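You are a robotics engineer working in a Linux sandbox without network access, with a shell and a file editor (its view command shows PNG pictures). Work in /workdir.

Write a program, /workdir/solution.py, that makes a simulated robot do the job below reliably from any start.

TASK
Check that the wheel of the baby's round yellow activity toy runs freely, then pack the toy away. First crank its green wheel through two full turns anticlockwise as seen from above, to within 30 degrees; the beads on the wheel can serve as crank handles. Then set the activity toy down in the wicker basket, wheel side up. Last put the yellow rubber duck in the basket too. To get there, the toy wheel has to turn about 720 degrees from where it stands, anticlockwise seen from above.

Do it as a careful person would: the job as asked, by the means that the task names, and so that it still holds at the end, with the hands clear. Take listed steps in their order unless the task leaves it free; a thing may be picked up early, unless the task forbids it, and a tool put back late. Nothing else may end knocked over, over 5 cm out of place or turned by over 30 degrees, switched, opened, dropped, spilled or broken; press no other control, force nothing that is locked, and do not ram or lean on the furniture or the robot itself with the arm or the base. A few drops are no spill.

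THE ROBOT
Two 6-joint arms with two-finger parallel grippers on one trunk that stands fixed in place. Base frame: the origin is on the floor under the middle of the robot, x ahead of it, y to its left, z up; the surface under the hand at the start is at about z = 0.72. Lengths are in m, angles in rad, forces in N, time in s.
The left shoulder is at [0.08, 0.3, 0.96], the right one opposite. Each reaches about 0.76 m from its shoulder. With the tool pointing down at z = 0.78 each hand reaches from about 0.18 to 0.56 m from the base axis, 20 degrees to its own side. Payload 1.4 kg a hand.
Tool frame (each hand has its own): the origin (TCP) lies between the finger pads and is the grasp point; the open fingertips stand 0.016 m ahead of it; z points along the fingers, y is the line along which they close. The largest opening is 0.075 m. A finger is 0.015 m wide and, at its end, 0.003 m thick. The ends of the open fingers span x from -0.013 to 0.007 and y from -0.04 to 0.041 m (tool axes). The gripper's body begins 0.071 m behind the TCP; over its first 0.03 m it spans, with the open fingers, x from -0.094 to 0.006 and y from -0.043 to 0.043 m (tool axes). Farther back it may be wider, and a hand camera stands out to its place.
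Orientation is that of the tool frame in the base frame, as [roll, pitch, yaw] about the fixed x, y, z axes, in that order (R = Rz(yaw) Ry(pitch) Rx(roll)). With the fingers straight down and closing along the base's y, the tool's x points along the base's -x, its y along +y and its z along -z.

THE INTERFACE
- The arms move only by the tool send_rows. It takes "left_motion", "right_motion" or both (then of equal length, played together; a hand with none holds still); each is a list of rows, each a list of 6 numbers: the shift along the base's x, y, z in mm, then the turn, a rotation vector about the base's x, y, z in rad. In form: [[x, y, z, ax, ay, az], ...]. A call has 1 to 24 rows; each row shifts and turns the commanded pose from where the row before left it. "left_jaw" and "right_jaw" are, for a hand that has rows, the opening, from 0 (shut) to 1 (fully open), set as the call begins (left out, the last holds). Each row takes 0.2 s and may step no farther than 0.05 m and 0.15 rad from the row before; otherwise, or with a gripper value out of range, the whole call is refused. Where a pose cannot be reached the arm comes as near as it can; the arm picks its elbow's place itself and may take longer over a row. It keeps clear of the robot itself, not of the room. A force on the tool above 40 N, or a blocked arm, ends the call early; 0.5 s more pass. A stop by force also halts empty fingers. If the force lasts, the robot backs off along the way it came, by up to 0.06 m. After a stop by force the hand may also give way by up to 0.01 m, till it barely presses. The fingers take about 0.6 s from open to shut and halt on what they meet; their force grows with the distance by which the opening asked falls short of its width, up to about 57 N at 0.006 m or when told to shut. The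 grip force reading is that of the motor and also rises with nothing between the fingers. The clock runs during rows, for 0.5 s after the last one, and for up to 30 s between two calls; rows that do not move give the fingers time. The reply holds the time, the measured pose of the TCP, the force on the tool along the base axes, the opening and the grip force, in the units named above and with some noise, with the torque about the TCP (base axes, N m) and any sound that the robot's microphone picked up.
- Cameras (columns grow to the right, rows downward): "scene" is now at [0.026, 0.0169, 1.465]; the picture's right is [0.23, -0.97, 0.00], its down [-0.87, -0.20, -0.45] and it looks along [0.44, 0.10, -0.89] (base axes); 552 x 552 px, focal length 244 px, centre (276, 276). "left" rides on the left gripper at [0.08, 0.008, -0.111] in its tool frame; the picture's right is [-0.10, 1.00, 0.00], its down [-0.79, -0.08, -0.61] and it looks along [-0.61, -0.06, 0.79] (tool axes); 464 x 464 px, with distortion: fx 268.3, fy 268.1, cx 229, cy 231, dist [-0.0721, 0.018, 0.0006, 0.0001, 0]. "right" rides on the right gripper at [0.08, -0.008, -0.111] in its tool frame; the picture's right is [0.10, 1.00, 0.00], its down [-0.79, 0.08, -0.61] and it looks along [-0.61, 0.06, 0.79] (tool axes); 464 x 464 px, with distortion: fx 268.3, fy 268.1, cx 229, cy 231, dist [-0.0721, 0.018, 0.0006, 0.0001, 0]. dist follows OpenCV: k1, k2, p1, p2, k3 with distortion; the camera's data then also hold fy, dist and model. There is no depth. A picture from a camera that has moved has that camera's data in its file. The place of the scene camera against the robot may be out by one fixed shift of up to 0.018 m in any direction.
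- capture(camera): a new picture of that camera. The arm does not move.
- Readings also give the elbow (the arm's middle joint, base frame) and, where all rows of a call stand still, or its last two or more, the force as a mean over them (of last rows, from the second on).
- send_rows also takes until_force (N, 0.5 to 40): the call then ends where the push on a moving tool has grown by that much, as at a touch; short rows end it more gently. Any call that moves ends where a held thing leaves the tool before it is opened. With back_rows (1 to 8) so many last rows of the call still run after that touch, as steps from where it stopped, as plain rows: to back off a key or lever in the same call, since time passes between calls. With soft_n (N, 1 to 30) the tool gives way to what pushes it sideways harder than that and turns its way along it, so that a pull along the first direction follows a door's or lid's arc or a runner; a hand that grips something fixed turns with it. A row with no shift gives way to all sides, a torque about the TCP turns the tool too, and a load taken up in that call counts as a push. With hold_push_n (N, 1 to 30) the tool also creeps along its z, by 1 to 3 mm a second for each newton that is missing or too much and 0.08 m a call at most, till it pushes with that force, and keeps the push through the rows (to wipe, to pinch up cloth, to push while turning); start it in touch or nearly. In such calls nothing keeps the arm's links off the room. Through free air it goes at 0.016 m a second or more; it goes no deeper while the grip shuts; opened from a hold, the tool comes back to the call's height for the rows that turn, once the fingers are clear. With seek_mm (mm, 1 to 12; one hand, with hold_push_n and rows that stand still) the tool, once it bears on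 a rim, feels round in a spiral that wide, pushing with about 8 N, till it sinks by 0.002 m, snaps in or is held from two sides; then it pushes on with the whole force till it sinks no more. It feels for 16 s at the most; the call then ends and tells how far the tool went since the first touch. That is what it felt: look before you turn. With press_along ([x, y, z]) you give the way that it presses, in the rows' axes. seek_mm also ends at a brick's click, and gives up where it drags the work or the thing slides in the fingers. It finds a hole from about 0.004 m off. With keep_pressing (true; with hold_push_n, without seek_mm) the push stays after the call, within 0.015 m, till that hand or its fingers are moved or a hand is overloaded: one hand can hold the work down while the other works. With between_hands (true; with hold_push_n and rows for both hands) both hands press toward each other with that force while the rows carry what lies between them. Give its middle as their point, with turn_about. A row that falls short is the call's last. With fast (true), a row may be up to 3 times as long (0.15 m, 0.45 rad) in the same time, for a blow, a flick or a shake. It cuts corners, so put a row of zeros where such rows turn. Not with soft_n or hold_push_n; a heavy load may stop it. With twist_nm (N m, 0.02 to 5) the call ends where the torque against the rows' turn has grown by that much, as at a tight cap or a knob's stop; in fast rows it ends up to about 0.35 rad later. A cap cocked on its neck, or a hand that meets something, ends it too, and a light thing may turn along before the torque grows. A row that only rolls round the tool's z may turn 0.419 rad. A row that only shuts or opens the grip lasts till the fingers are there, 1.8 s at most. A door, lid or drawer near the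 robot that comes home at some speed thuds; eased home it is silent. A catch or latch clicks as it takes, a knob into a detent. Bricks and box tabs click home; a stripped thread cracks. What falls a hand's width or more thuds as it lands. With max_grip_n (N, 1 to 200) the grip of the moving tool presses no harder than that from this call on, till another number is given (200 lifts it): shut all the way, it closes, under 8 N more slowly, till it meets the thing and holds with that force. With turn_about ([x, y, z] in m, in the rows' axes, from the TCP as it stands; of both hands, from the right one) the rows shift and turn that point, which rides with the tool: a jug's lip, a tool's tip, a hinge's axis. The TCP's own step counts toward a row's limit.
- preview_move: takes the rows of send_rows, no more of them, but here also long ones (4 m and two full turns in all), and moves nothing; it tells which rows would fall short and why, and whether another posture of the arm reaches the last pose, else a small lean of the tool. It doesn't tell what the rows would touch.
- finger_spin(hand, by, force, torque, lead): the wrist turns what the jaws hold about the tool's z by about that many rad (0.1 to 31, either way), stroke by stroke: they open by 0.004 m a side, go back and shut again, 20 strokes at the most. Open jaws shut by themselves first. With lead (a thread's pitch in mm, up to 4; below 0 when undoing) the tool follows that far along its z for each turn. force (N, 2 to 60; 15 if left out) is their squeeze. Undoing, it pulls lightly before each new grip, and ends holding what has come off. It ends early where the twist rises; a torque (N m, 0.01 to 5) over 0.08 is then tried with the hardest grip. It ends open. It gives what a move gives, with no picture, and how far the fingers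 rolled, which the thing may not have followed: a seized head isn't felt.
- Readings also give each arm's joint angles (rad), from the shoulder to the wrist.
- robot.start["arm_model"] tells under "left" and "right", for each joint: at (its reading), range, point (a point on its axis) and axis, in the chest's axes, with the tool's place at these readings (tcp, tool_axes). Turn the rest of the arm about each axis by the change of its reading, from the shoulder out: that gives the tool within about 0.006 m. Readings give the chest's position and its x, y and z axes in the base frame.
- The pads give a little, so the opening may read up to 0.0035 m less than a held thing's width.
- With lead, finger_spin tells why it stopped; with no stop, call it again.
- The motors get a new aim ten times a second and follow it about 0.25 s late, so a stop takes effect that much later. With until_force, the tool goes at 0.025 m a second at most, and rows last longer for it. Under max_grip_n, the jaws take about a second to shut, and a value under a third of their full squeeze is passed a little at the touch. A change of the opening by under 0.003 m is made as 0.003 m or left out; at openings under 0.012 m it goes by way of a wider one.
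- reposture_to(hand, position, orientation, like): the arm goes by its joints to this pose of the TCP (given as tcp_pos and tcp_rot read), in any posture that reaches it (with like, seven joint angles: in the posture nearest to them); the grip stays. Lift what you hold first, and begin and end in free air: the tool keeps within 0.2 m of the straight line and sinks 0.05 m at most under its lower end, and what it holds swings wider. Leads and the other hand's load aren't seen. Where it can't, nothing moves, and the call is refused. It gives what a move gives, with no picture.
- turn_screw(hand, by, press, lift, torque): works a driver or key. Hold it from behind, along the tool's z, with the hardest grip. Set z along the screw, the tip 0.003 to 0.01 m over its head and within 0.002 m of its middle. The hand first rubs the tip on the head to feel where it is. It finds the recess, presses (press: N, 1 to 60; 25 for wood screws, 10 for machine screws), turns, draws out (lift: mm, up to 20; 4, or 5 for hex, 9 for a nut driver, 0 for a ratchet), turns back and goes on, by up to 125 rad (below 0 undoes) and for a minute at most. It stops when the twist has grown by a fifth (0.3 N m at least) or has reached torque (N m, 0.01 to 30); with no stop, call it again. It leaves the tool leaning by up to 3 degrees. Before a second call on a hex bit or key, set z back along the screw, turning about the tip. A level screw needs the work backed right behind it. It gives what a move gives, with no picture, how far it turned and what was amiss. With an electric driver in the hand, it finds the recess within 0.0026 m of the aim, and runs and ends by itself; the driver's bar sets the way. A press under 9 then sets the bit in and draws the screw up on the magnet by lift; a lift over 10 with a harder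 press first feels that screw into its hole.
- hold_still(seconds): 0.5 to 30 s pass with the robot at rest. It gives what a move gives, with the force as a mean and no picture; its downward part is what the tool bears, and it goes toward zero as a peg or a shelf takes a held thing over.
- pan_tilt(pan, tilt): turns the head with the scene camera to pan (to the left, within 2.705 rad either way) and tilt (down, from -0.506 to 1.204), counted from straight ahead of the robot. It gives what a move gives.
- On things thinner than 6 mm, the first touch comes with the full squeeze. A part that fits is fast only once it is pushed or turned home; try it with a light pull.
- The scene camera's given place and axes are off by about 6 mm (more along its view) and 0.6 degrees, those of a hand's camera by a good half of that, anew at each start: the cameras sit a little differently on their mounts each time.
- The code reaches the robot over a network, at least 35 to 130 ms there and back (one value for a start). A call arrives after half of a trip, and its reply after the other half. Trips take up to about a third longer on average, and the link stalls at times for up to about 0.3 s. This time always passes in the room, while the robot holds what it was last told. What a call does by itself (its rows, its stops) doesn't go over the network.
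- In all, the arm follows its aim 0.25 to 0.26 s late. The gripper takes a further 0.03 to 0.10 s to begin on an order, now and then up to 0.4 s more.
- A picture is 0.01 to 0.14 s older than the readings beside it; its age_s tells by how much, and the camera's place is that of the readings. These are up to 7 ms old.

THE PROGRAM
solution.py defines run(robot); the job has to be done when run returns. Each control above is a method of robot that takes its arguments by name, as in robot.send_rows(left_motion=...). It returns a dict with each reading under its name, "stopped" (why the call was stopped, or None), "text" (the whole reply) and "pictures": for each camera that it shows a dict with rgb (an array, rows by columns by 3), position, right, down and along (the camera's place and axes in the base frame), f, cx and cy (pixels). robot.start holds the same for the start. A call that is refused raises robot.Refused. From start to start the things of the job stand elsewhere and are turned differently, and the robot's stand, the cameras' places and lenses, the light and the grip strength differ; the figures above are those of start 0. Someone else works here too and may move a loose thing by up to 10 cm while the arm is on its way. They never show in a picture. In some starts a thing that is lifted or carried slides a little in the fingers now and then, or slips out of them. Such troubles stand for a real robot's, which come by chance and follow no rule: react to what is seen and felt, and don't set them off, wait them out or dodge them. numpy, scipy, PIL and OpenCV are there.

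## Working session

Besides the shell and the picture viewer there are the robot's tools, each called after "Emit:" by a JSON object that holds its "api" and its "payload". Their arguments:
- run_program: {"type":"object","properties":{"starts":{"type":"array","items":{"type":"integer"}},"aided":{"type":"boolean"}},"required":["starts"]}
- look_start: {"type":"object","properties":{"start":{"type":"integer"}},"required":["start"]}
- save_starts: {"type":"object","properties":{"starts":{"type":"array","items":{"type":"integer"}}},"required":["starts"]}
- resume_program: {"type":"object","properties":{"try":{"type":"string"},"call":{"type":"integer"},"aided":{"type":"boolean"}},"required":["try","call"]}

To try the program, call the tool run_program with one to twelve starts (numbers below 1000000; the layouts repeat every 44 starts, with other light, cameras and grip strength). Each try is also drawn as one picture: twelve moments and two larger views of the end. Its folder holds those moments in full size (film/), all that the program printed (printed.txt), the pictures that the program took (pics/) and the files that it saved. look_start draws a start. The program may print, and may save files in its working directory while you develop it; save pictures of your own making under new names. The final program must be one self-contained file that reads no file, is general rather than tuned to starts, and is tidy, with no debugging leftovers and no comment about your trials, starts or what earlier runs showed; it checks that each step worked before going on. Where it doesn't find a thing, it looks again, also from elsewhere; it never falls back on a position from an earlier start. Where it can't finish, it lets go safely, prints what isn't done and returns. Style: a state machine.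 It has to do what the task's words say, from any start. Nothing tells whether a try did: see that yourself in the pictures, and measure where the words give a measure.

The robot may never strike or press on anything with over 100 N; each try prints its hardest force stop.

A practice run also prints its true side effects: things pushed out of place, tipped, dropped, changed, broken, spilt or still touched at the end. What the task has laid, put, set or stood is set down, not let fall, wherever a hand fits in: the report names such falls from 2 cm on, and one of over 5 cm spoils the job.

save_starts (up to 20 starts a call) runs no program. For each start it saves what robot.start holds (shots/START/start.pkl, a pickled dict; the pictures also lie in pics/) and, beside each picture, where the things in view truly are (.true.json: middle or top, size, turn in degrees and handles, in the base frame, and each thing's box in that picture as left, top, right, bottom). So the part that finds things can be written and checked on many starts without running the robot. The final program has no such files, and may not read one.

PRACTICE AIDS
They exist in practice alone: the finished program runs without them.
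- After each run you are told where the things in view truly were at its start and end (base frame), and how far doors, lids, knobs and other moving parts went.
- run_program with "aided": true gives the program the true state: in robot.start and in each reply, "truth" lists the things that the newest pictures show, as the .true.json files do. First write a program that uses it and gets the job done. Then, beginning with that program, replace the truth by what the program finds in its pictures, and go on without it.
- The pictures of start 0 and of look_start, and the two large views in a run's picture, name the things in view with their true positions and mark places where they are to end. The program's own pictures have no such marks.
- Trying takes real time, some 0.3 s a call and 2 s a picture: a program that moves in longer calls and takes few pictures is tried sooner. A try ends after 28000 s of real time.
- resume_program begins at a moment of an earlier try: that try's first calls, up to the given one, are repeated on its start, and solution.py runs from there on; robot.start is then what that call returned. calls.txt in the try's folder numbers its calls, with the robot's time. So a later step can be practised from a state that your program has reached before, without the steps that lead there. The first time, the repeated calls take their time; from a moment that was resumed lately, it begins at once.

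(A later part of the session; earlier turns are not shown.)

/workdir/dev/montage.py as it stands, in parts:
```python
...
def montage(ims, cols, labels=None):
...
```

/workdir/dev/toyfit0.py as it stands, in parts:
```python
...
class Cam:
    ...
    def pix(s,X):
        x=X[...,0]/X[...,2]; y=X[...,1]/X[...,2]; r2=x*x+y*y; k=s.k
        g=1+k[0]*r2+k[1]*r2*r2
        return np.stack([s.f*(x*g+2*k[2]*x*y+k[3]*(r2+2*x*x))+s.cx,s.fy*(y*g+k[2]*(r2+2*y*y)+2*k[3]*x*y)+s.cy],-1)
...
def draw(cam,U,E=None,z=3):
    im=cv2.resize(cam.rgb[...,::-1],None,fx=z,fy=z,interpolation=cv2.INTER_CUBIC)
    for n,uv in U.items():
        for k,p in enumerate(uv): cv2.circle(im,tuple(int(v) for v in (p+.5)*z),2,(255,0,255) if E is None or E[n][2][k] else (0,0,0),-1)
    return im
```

View /workdir/view/m0.png

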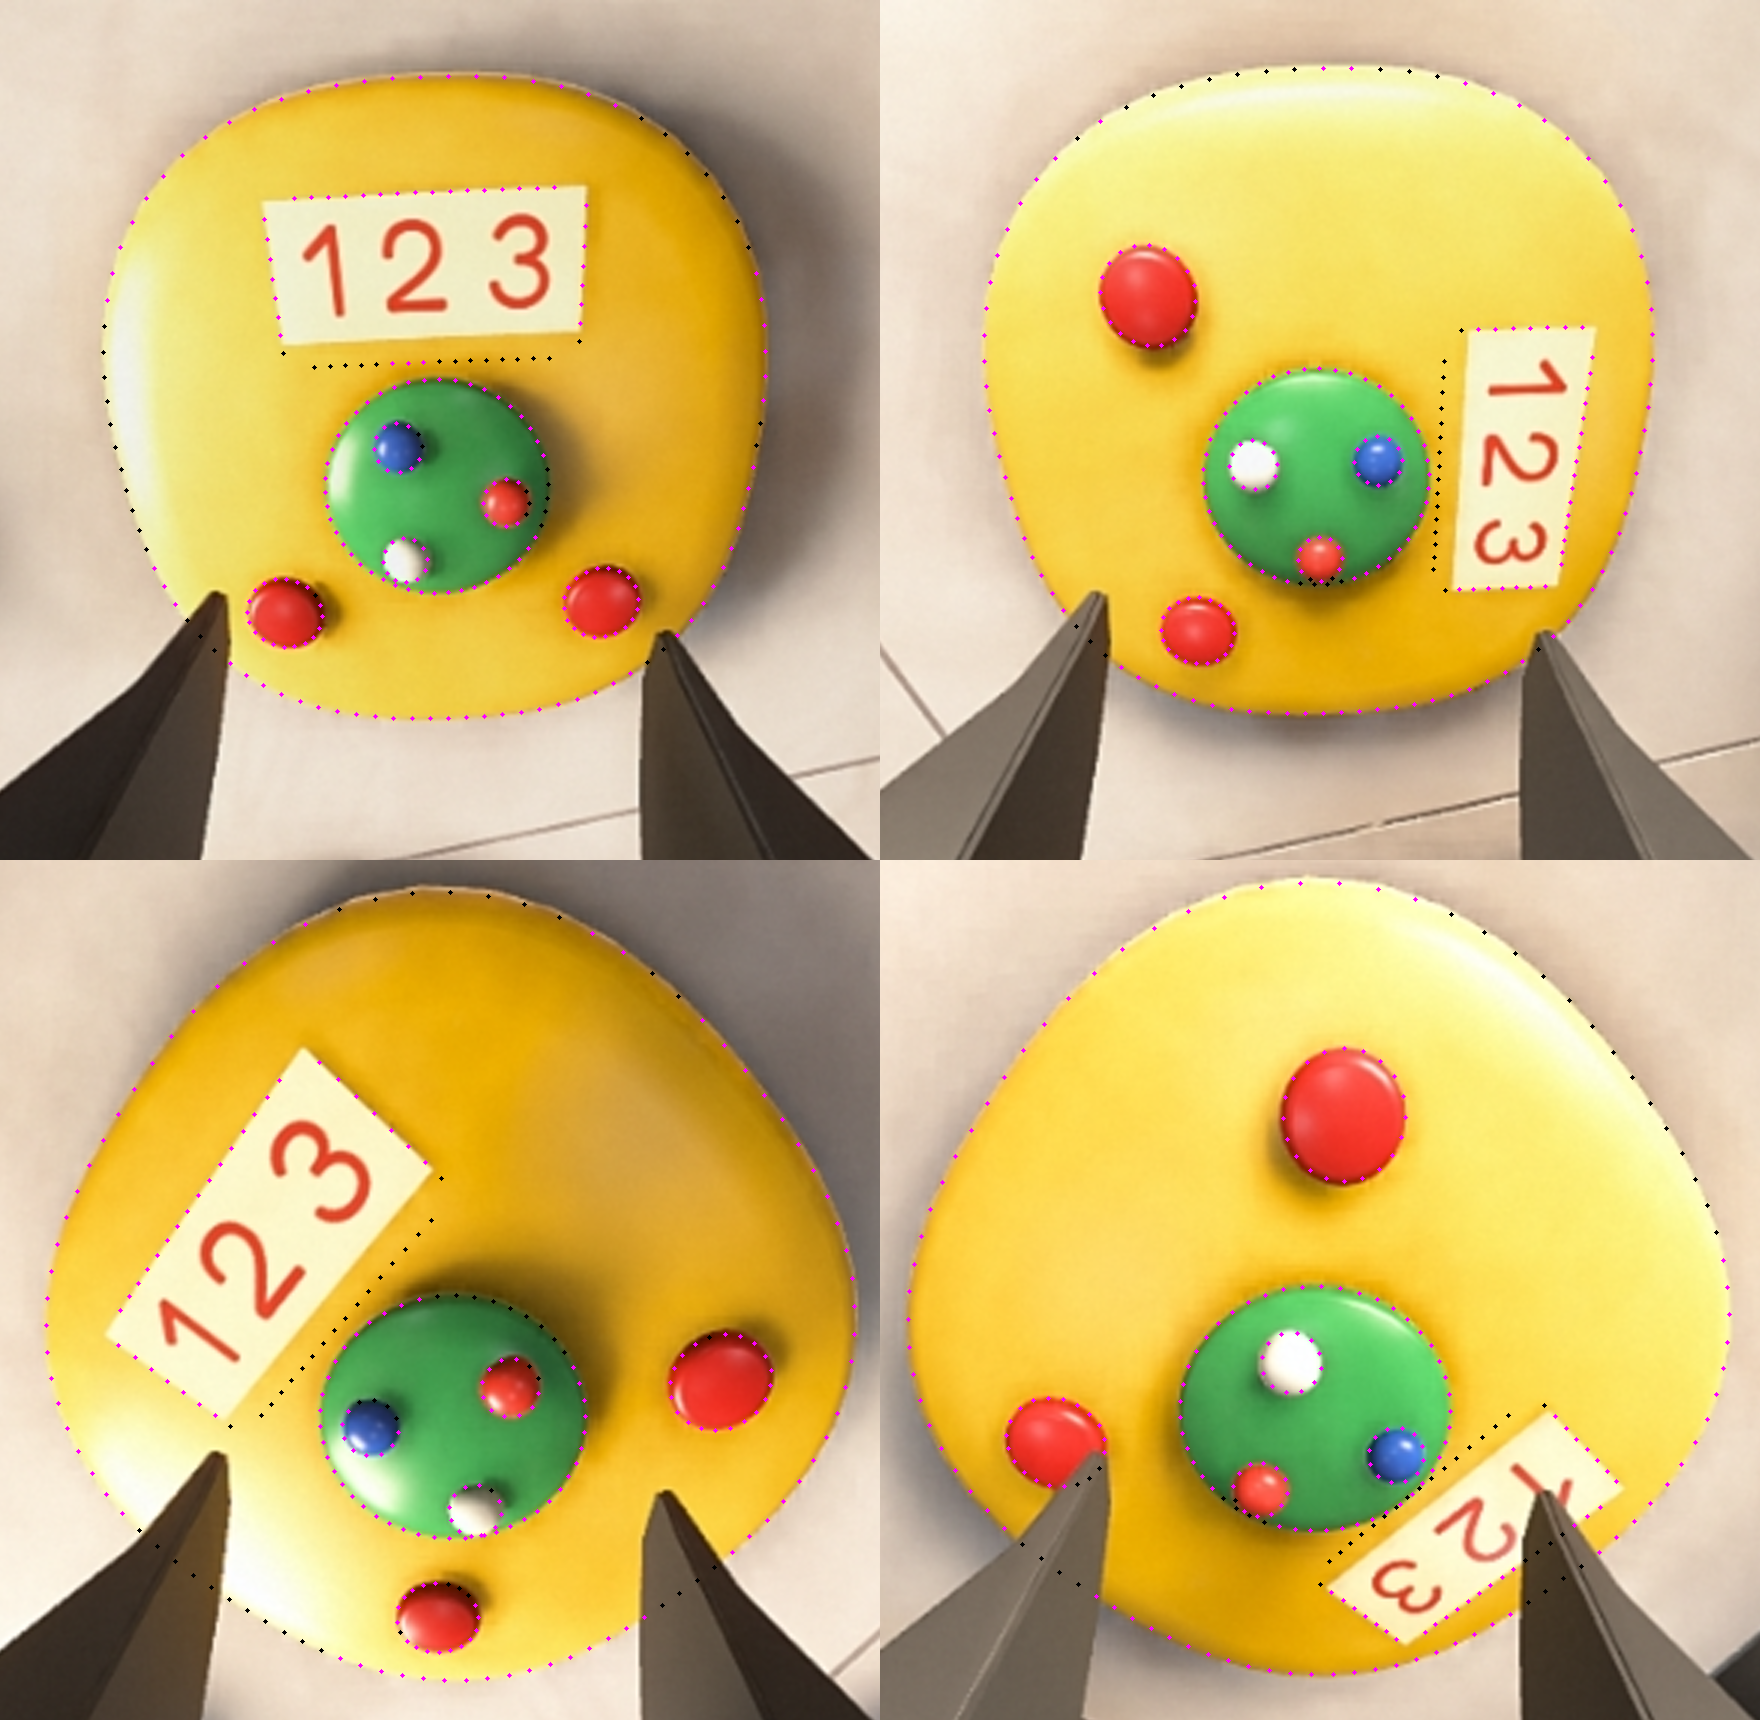

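```bash
cd /workdir; cat > dev/tips.py <<'E'
import sys; sys.path.insert(0,'dev')
from toyfit0 import *; from montage import montage
res={'left':[],'right':[]}; mounts={'left':[],'right':[]}
crops=[]
for i in range(20):
    d=pickle.load(open(f'shots/{i}/start.pkl','rb'))
    for h in ('right','left'):
        cam=Cam(d['pictures'][h]); R=Rot.from_euler('xyz',d[h+'_tcp_rot']).as_matrix()
        mounts[h].append(np.r_[R.T@(cam.t-d[h+'_tcp_pos']),(R.T@cam.R).T.ravel()])
        if h=='right':
            g=cam.rgb.max(-1); o=[]
            for u0 in (157,299):
                w=g[175:235,u0-20:u0+20]; m=(w<125).astype(np.uint8); n,lab=cv2.connectedComponents(cv2.morphologyEx(m,cv2.MORPH_OPEN,np.ones((2,2))))
                l=np.bincount(lab[-1][lab[-1]>0]).argmax(); yy,xx=np.nonzero(lab==l); o+=[xx[yy<=yy.min()+1].mean()+u0-20,yy.min()+175]
            res[h].append(o)
print(np.array(res['right']).round(1)); print(np.median(res['right'],0),np.mean(res['right'],0))
for h in mounts: print(h,np.mean(mounts[h],0),np.std(mounts[h],0))
d=pickle.load(open(f'shots/2/start.pkl','rb')); cam=Cam(d['pictures']['right']); R=Rot.from_euler('xyz',d['right_tcp_rot']).as_matrix()
d2=pickle.load(open('runs/002_start6/log.pkl','rb'))
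out=[]
for rgb in (cam.rgb,):
  for y in (-.0375,.0375):
    xs=np.linspace(-.06,.02,801); zs=np.linspace(-.06,.025,851); X,Z=np.meshgrid(xs,zs)
    P=np.stack([X,np.full_like(X,y),Z],-1)@R.T+d['right_tcp_pos']; uv=cam.pix((P-cam.t)@cam.R).astype(np.float32)
    im=cv2.remap((255*(rgb[...,::-1]/255.)**.5).astype(np.uint8),uv[...,0],uv[...,1],cv2.INTER_CUBIC)
    im[::100]=255; im[:,::100]=255; im[600]=(0,0,255); im[:,600]=(0,0,255); out.append(im)
cv2.imwrite('view/m0.png',montage(out,2))
E
python3 dev/tips.py
```

```text
[[156.9 192.  299.7 205. ]
 [140.2 184.  293.5 205. ]
 [159.5 197.  299.3 209. ]
 [161.3 200.  304.5 211. ]
 [154.9 193.  304.5 205. ]
 [155.2 192.  298.7 204. ]
 [152.9 198.  302.7 211. ]
 [160.5 192.  305.  205. ]
 [155.5 187.  298.  200. ]
 [160.3 189.  317.  175. ]
 [157.9 192.  305.3 205. ]
 [154.5 195.  297.5 207. ]
 [151.4 192.  302.3 206. ]
 [155.3 198.  304.5 212. ]
 [157.1 192.  300.7 204. ]
 [160.8 196.  313.5 209. ]
 [158.9 186.  302.3 199. ]
 [157.9 191.  303.8 204. ]
 [159.3 192.  304.8 205. ]
 [160.1 190.  304.8 201. ]]
[157.4786 192.     303.2179 205.    ] [156.5146 192.4    303.1023 204.1   ]
left [ 0.0803  0.008  -0.1111 -0.0974  0.9952  0.0005 -0.7869 -0.0767 -0.6123 -0.6094 -0.0601  0.7906] [0.0005 0.0006 0.0003 0.0008 0.0001 0.001  0.0005 0.0008 0.0007 0.0007 0.001  0.0005]
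right [ 0.0804 -0.008  -0.1102  0.0978  0.9952  0.0001 -0.7869  0.0774 -0.6123 -0.6093  0.0598  0.7907] [0.0003 0.0004 0.0002 0.0008 0.0001 0.0008 0.0006 0.0009 0.0008 0.0008 0.0007 0.0006]
```

View /workdir/view/m0.png

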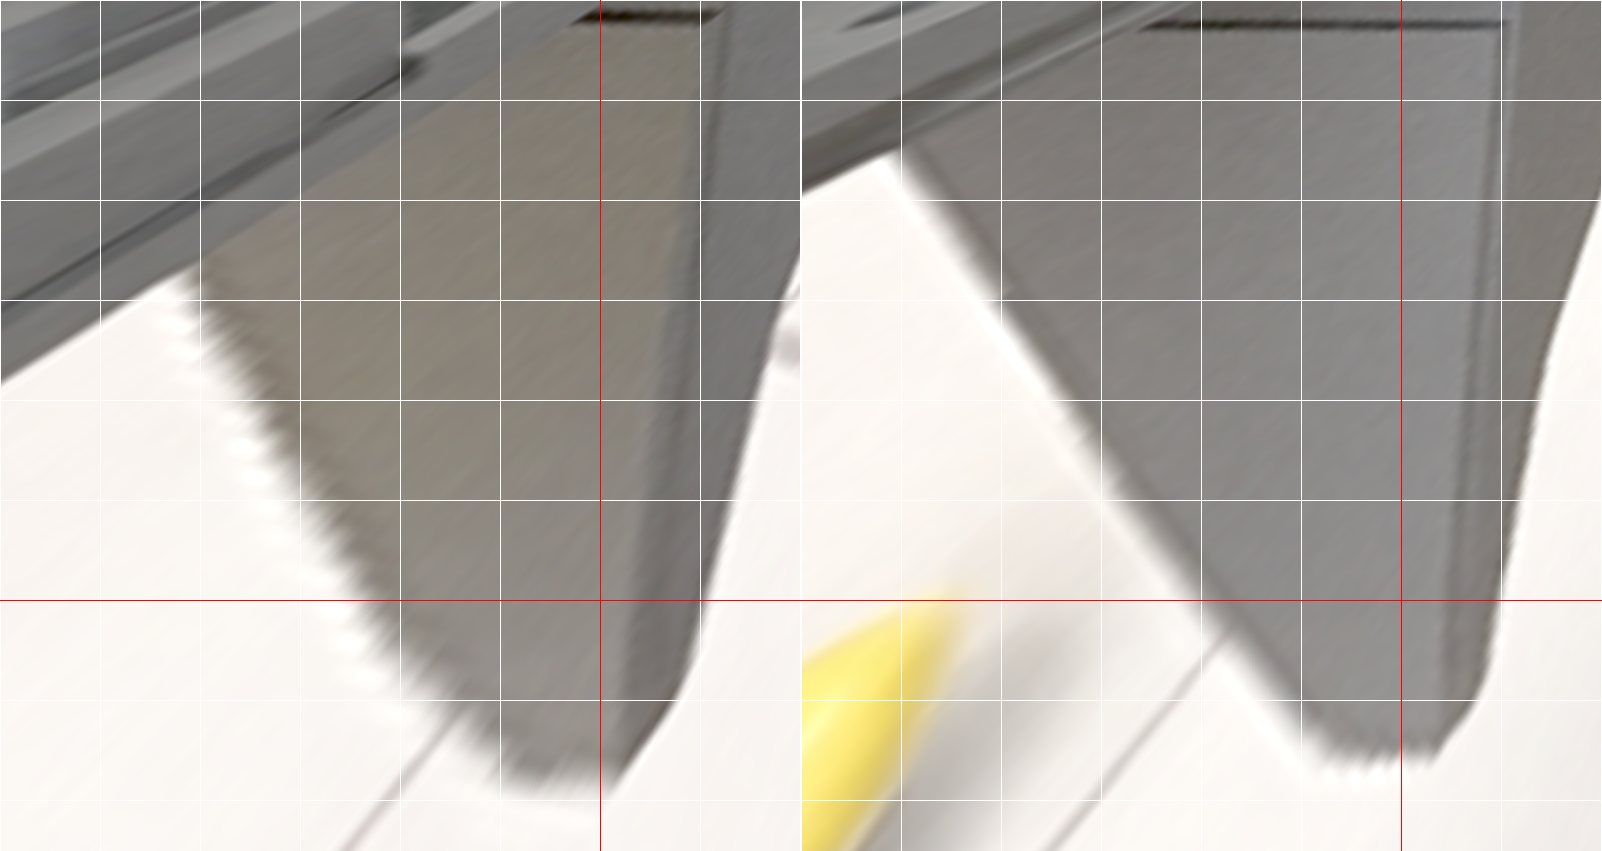

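```bash
cd /workdir; cat > dev/tips2.py <<'E'
import sys; sys.path.insert(0,'dev')
from toyfit0 import *; from montage import montage
# outline (x, y beyond pad face, z): inner far edge up to the tip, then the outer near edge back
P0=np.array([[-.034,0,-.019],[-.008,0,.0145],[.004,0,.0155],[.005,.0025,.014],[.007,.0065,-.005],[.008,.011,-.022]])
NS=[10,4,2,7,6]
def outline(P,gap):
    Q=np.concatenate([P[i]+(P[i+1]-P[i])*((np.arange(n)+.5)/n)[:,None] for i,n in enumerate(NS)])
    T=np.concatenate([np.tile(P[i+1]-P[i],(n,1)) for i,n in enumerate(NS)])
    Q=Q+[0,gap/2,0]
    return np.r_[Q,Q*[1,-1,1]],np.r_[T,-T*[1,-1,1]]
V=[]
src=[(pickle.load(open(f'shots/{i}/start.pkl','rb')),h) for i in range(20) for h in ('right','left')]
for d,h in src:
    cam=Cam(d['pictures'][h]); R=Rot.from_euler('xyz',d[h+'_tcp_rot']).as_matrix()
    V.append(dict(cam=cam,R=R.T@cam.R,t=R.T@(cam.t-d[h+'_tcp_pos']),gap=d[h+'_finger_gap'],off=np.zeros(3),h=h))
def pr(v,P,off):
    Q,T=outline(P,v['gap']); f=lambda X:v['cam'].pix((X-v['t']-off)@v['R'])
    uv=f(Q); d=f(Q+1e-3*T)-uv; N=np.stack([-d[...,1],d[...,0]],-1); return uv,-N/np.linalg.norm(N,axis=-1,keepdims=True)
def samp(g,Q): return map_coordinates(g,[Q[...,1],Q[...,0]],order=1)
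P=P0.copy()
for v in V:
    g=v['g']=np.log(cv2.GaussianBlur(v['cam'].rgb[...,:2].mean(-1).astype(np.float32),(0,0),.7)+20)
    G=np.stack(np.meshgrid(*[np.arange(-8,9)*.0012]*3),-1).reshape(-1,1,3)
    uv,N=pr(v,P,G); 
    if (np.einsum('i,i',N[0,20],[1,0])*np.sign(uv[0,20,0]-229))<0: print('flip')
    sc=np.clip(samp(g,uv+2*N)-samp(g,uv-2*N),-.5,.5).mean(1); v['off']=G[sc.argmax(),0]; v['sc']=sc.max()
print([(v['h'][0],round(float(v['sc']),2)) for v in V])
V=[v for v in V if v['sc']>.36]
for it in range(4):
    for v in V:
        uv,N=pr(v,P,v['off']); s=np.arange(-4,4.01,.25); S=np.exp(samp(v['g'],uv[:,None]+N[:,None]*s[None,:,None])); D=S[:,8:]-S[:,:-8]; pk=D.max(1)
        W=np.clip(D-.6*pk[:,None],0,None); o=(W*s[4:-4]).sum(1)/(W.sum(1)+1e-9); v['E']=(uv+N*o[:,None],N,pk>25)
    free=np.ones_like(P,bool); free[:3,1]=False; free[3:,0]=False; free[[0,4,5],2]=False
    def f(x):
        Q=P.copy(); Q[free]+=x[:free.sum()]; y=x[free.sum():].reshape(-1,3)
        o=[(((pr(v,Q,v['off']+y[k])[0]-v['E'][0])*v['E'][1]).sum(1))[v['E'][2]] for k,v in enumerate(V)]
        o.append(np.mean([v['off'] for v in V]+y,0)*30000); o.append(x[:free.sum()]*300)
        return np.concatenate(o)
    s=least_squares(f,np.zeros(free.sum()+3*len(V)),loss='soft_l1',f_scale=.4,x_scale=1e-3,max_nfev=12)
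    P[free]+=s.x[:free.sum()]
    for v,y in zip(V,s.x[free.sum():].reshape(-1,3)): v['off']=v['off']+y
    print(np.median(abs(s.fun)),len(V))
print(P.round(4).tolist()); O=np.array([v['off']@v['R'] for v in V])*1000; print(O.round(1),O.std(0))
cv2.imwrite('view/m0.png',montage([draw(v['cam'],{'f':pr(v,P,v['off'])[0]},z=4)[640:1200,400:1440] for v in V[:3]+[v for v in V if v['h']=='left'][:3]],2))
E
python3 dev/tips2.py
```

```text
[('r', 0.46), ('l', 0.37), ('r', 0.42), ('l', 0.35), ('r', 0.45), ('l', 0.34), ('r', 0.42), ('l', 0.35), ('r', 0.42), ('l', 0.45), ('r', 0.46), ('l', 0.41), ('r', 0.43), ('l', 0.33), ('r', 0.43), ('l', 0.39), ('r', 0.42), ('l', 0.33), ('r', 0.38), ('l', 0.31), ('r', 0.43), ('l', 0.41), ('r', 0.46), ('l', 0.35), ('r', 0.31), ('l', 0.29), ('r', 0.44), ('l', 0.42), ('r', 0.4), ('l', 0.36), ('r', 0.42), ('l', 0.34), ('r', 0.45), ('l', 0.31), ('r', 0.45), ('l', 0.38), ('r', 0.45), ('l', 0.37), ('r', 0.46), ('l', 0.38)]
0.26067330898165064 28
0.2730034398672887 28
0.2526082645748529 28
0.25704402392663234 28
[[-0.0308, 0.0, -0.019], [-0.0068, 0.0, 0.0142], [0.0055, 0.0, 0.0157], [0.005, 0.0035, 0.0183], [0.007, 0.0058, -0.005], [0.008, 0.0095, -0.022]]
[[  1.    0.1  -1. ]
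 [  0.4  -0.5   4.1]
 [  3.9   1.   -1.7]
 [ -0.   -1.6  -3.2]
 [ -1.3  -3.7  -0.8]
 [  0.3  -0.4   6. ]
 [  1.   -1.1  -1.6]
 [  2.6   0.5  -0.3]
 [  0.4   1.5  -5.7]
 [  1.8  -3.6   5.9]
 [ -1.8   0.1   1. ]
 [ -1.   -1.8  -4.6]
 [  2.5   3.9  -1.9]
 [ -1.7   2.1   1. ]
 [ -0.9   0.3   4.1]
 [  1.3  -0.5  -2.4]
 [  1.7  -0.3  -1.2]
 [ -0.5  -3.6   4.9]
 [ -1.1   3.5  -3.5]
 [  0.3   1.1   0.1]
 [ -3.4  -2.6   8.6]
 [ -0.5   3.7  -0.3]
 [ -0.1   0.2   2.1]
 [  0.9   1.3   0.8]
 [ -1.6   0.5   2.1]
 [  0.9  -4.6  -2.9]
 [ -1.4   1.8   0.8]
 [  3.9   2.3 -10.5]] [1.7018 2.2011 3.8981]
```

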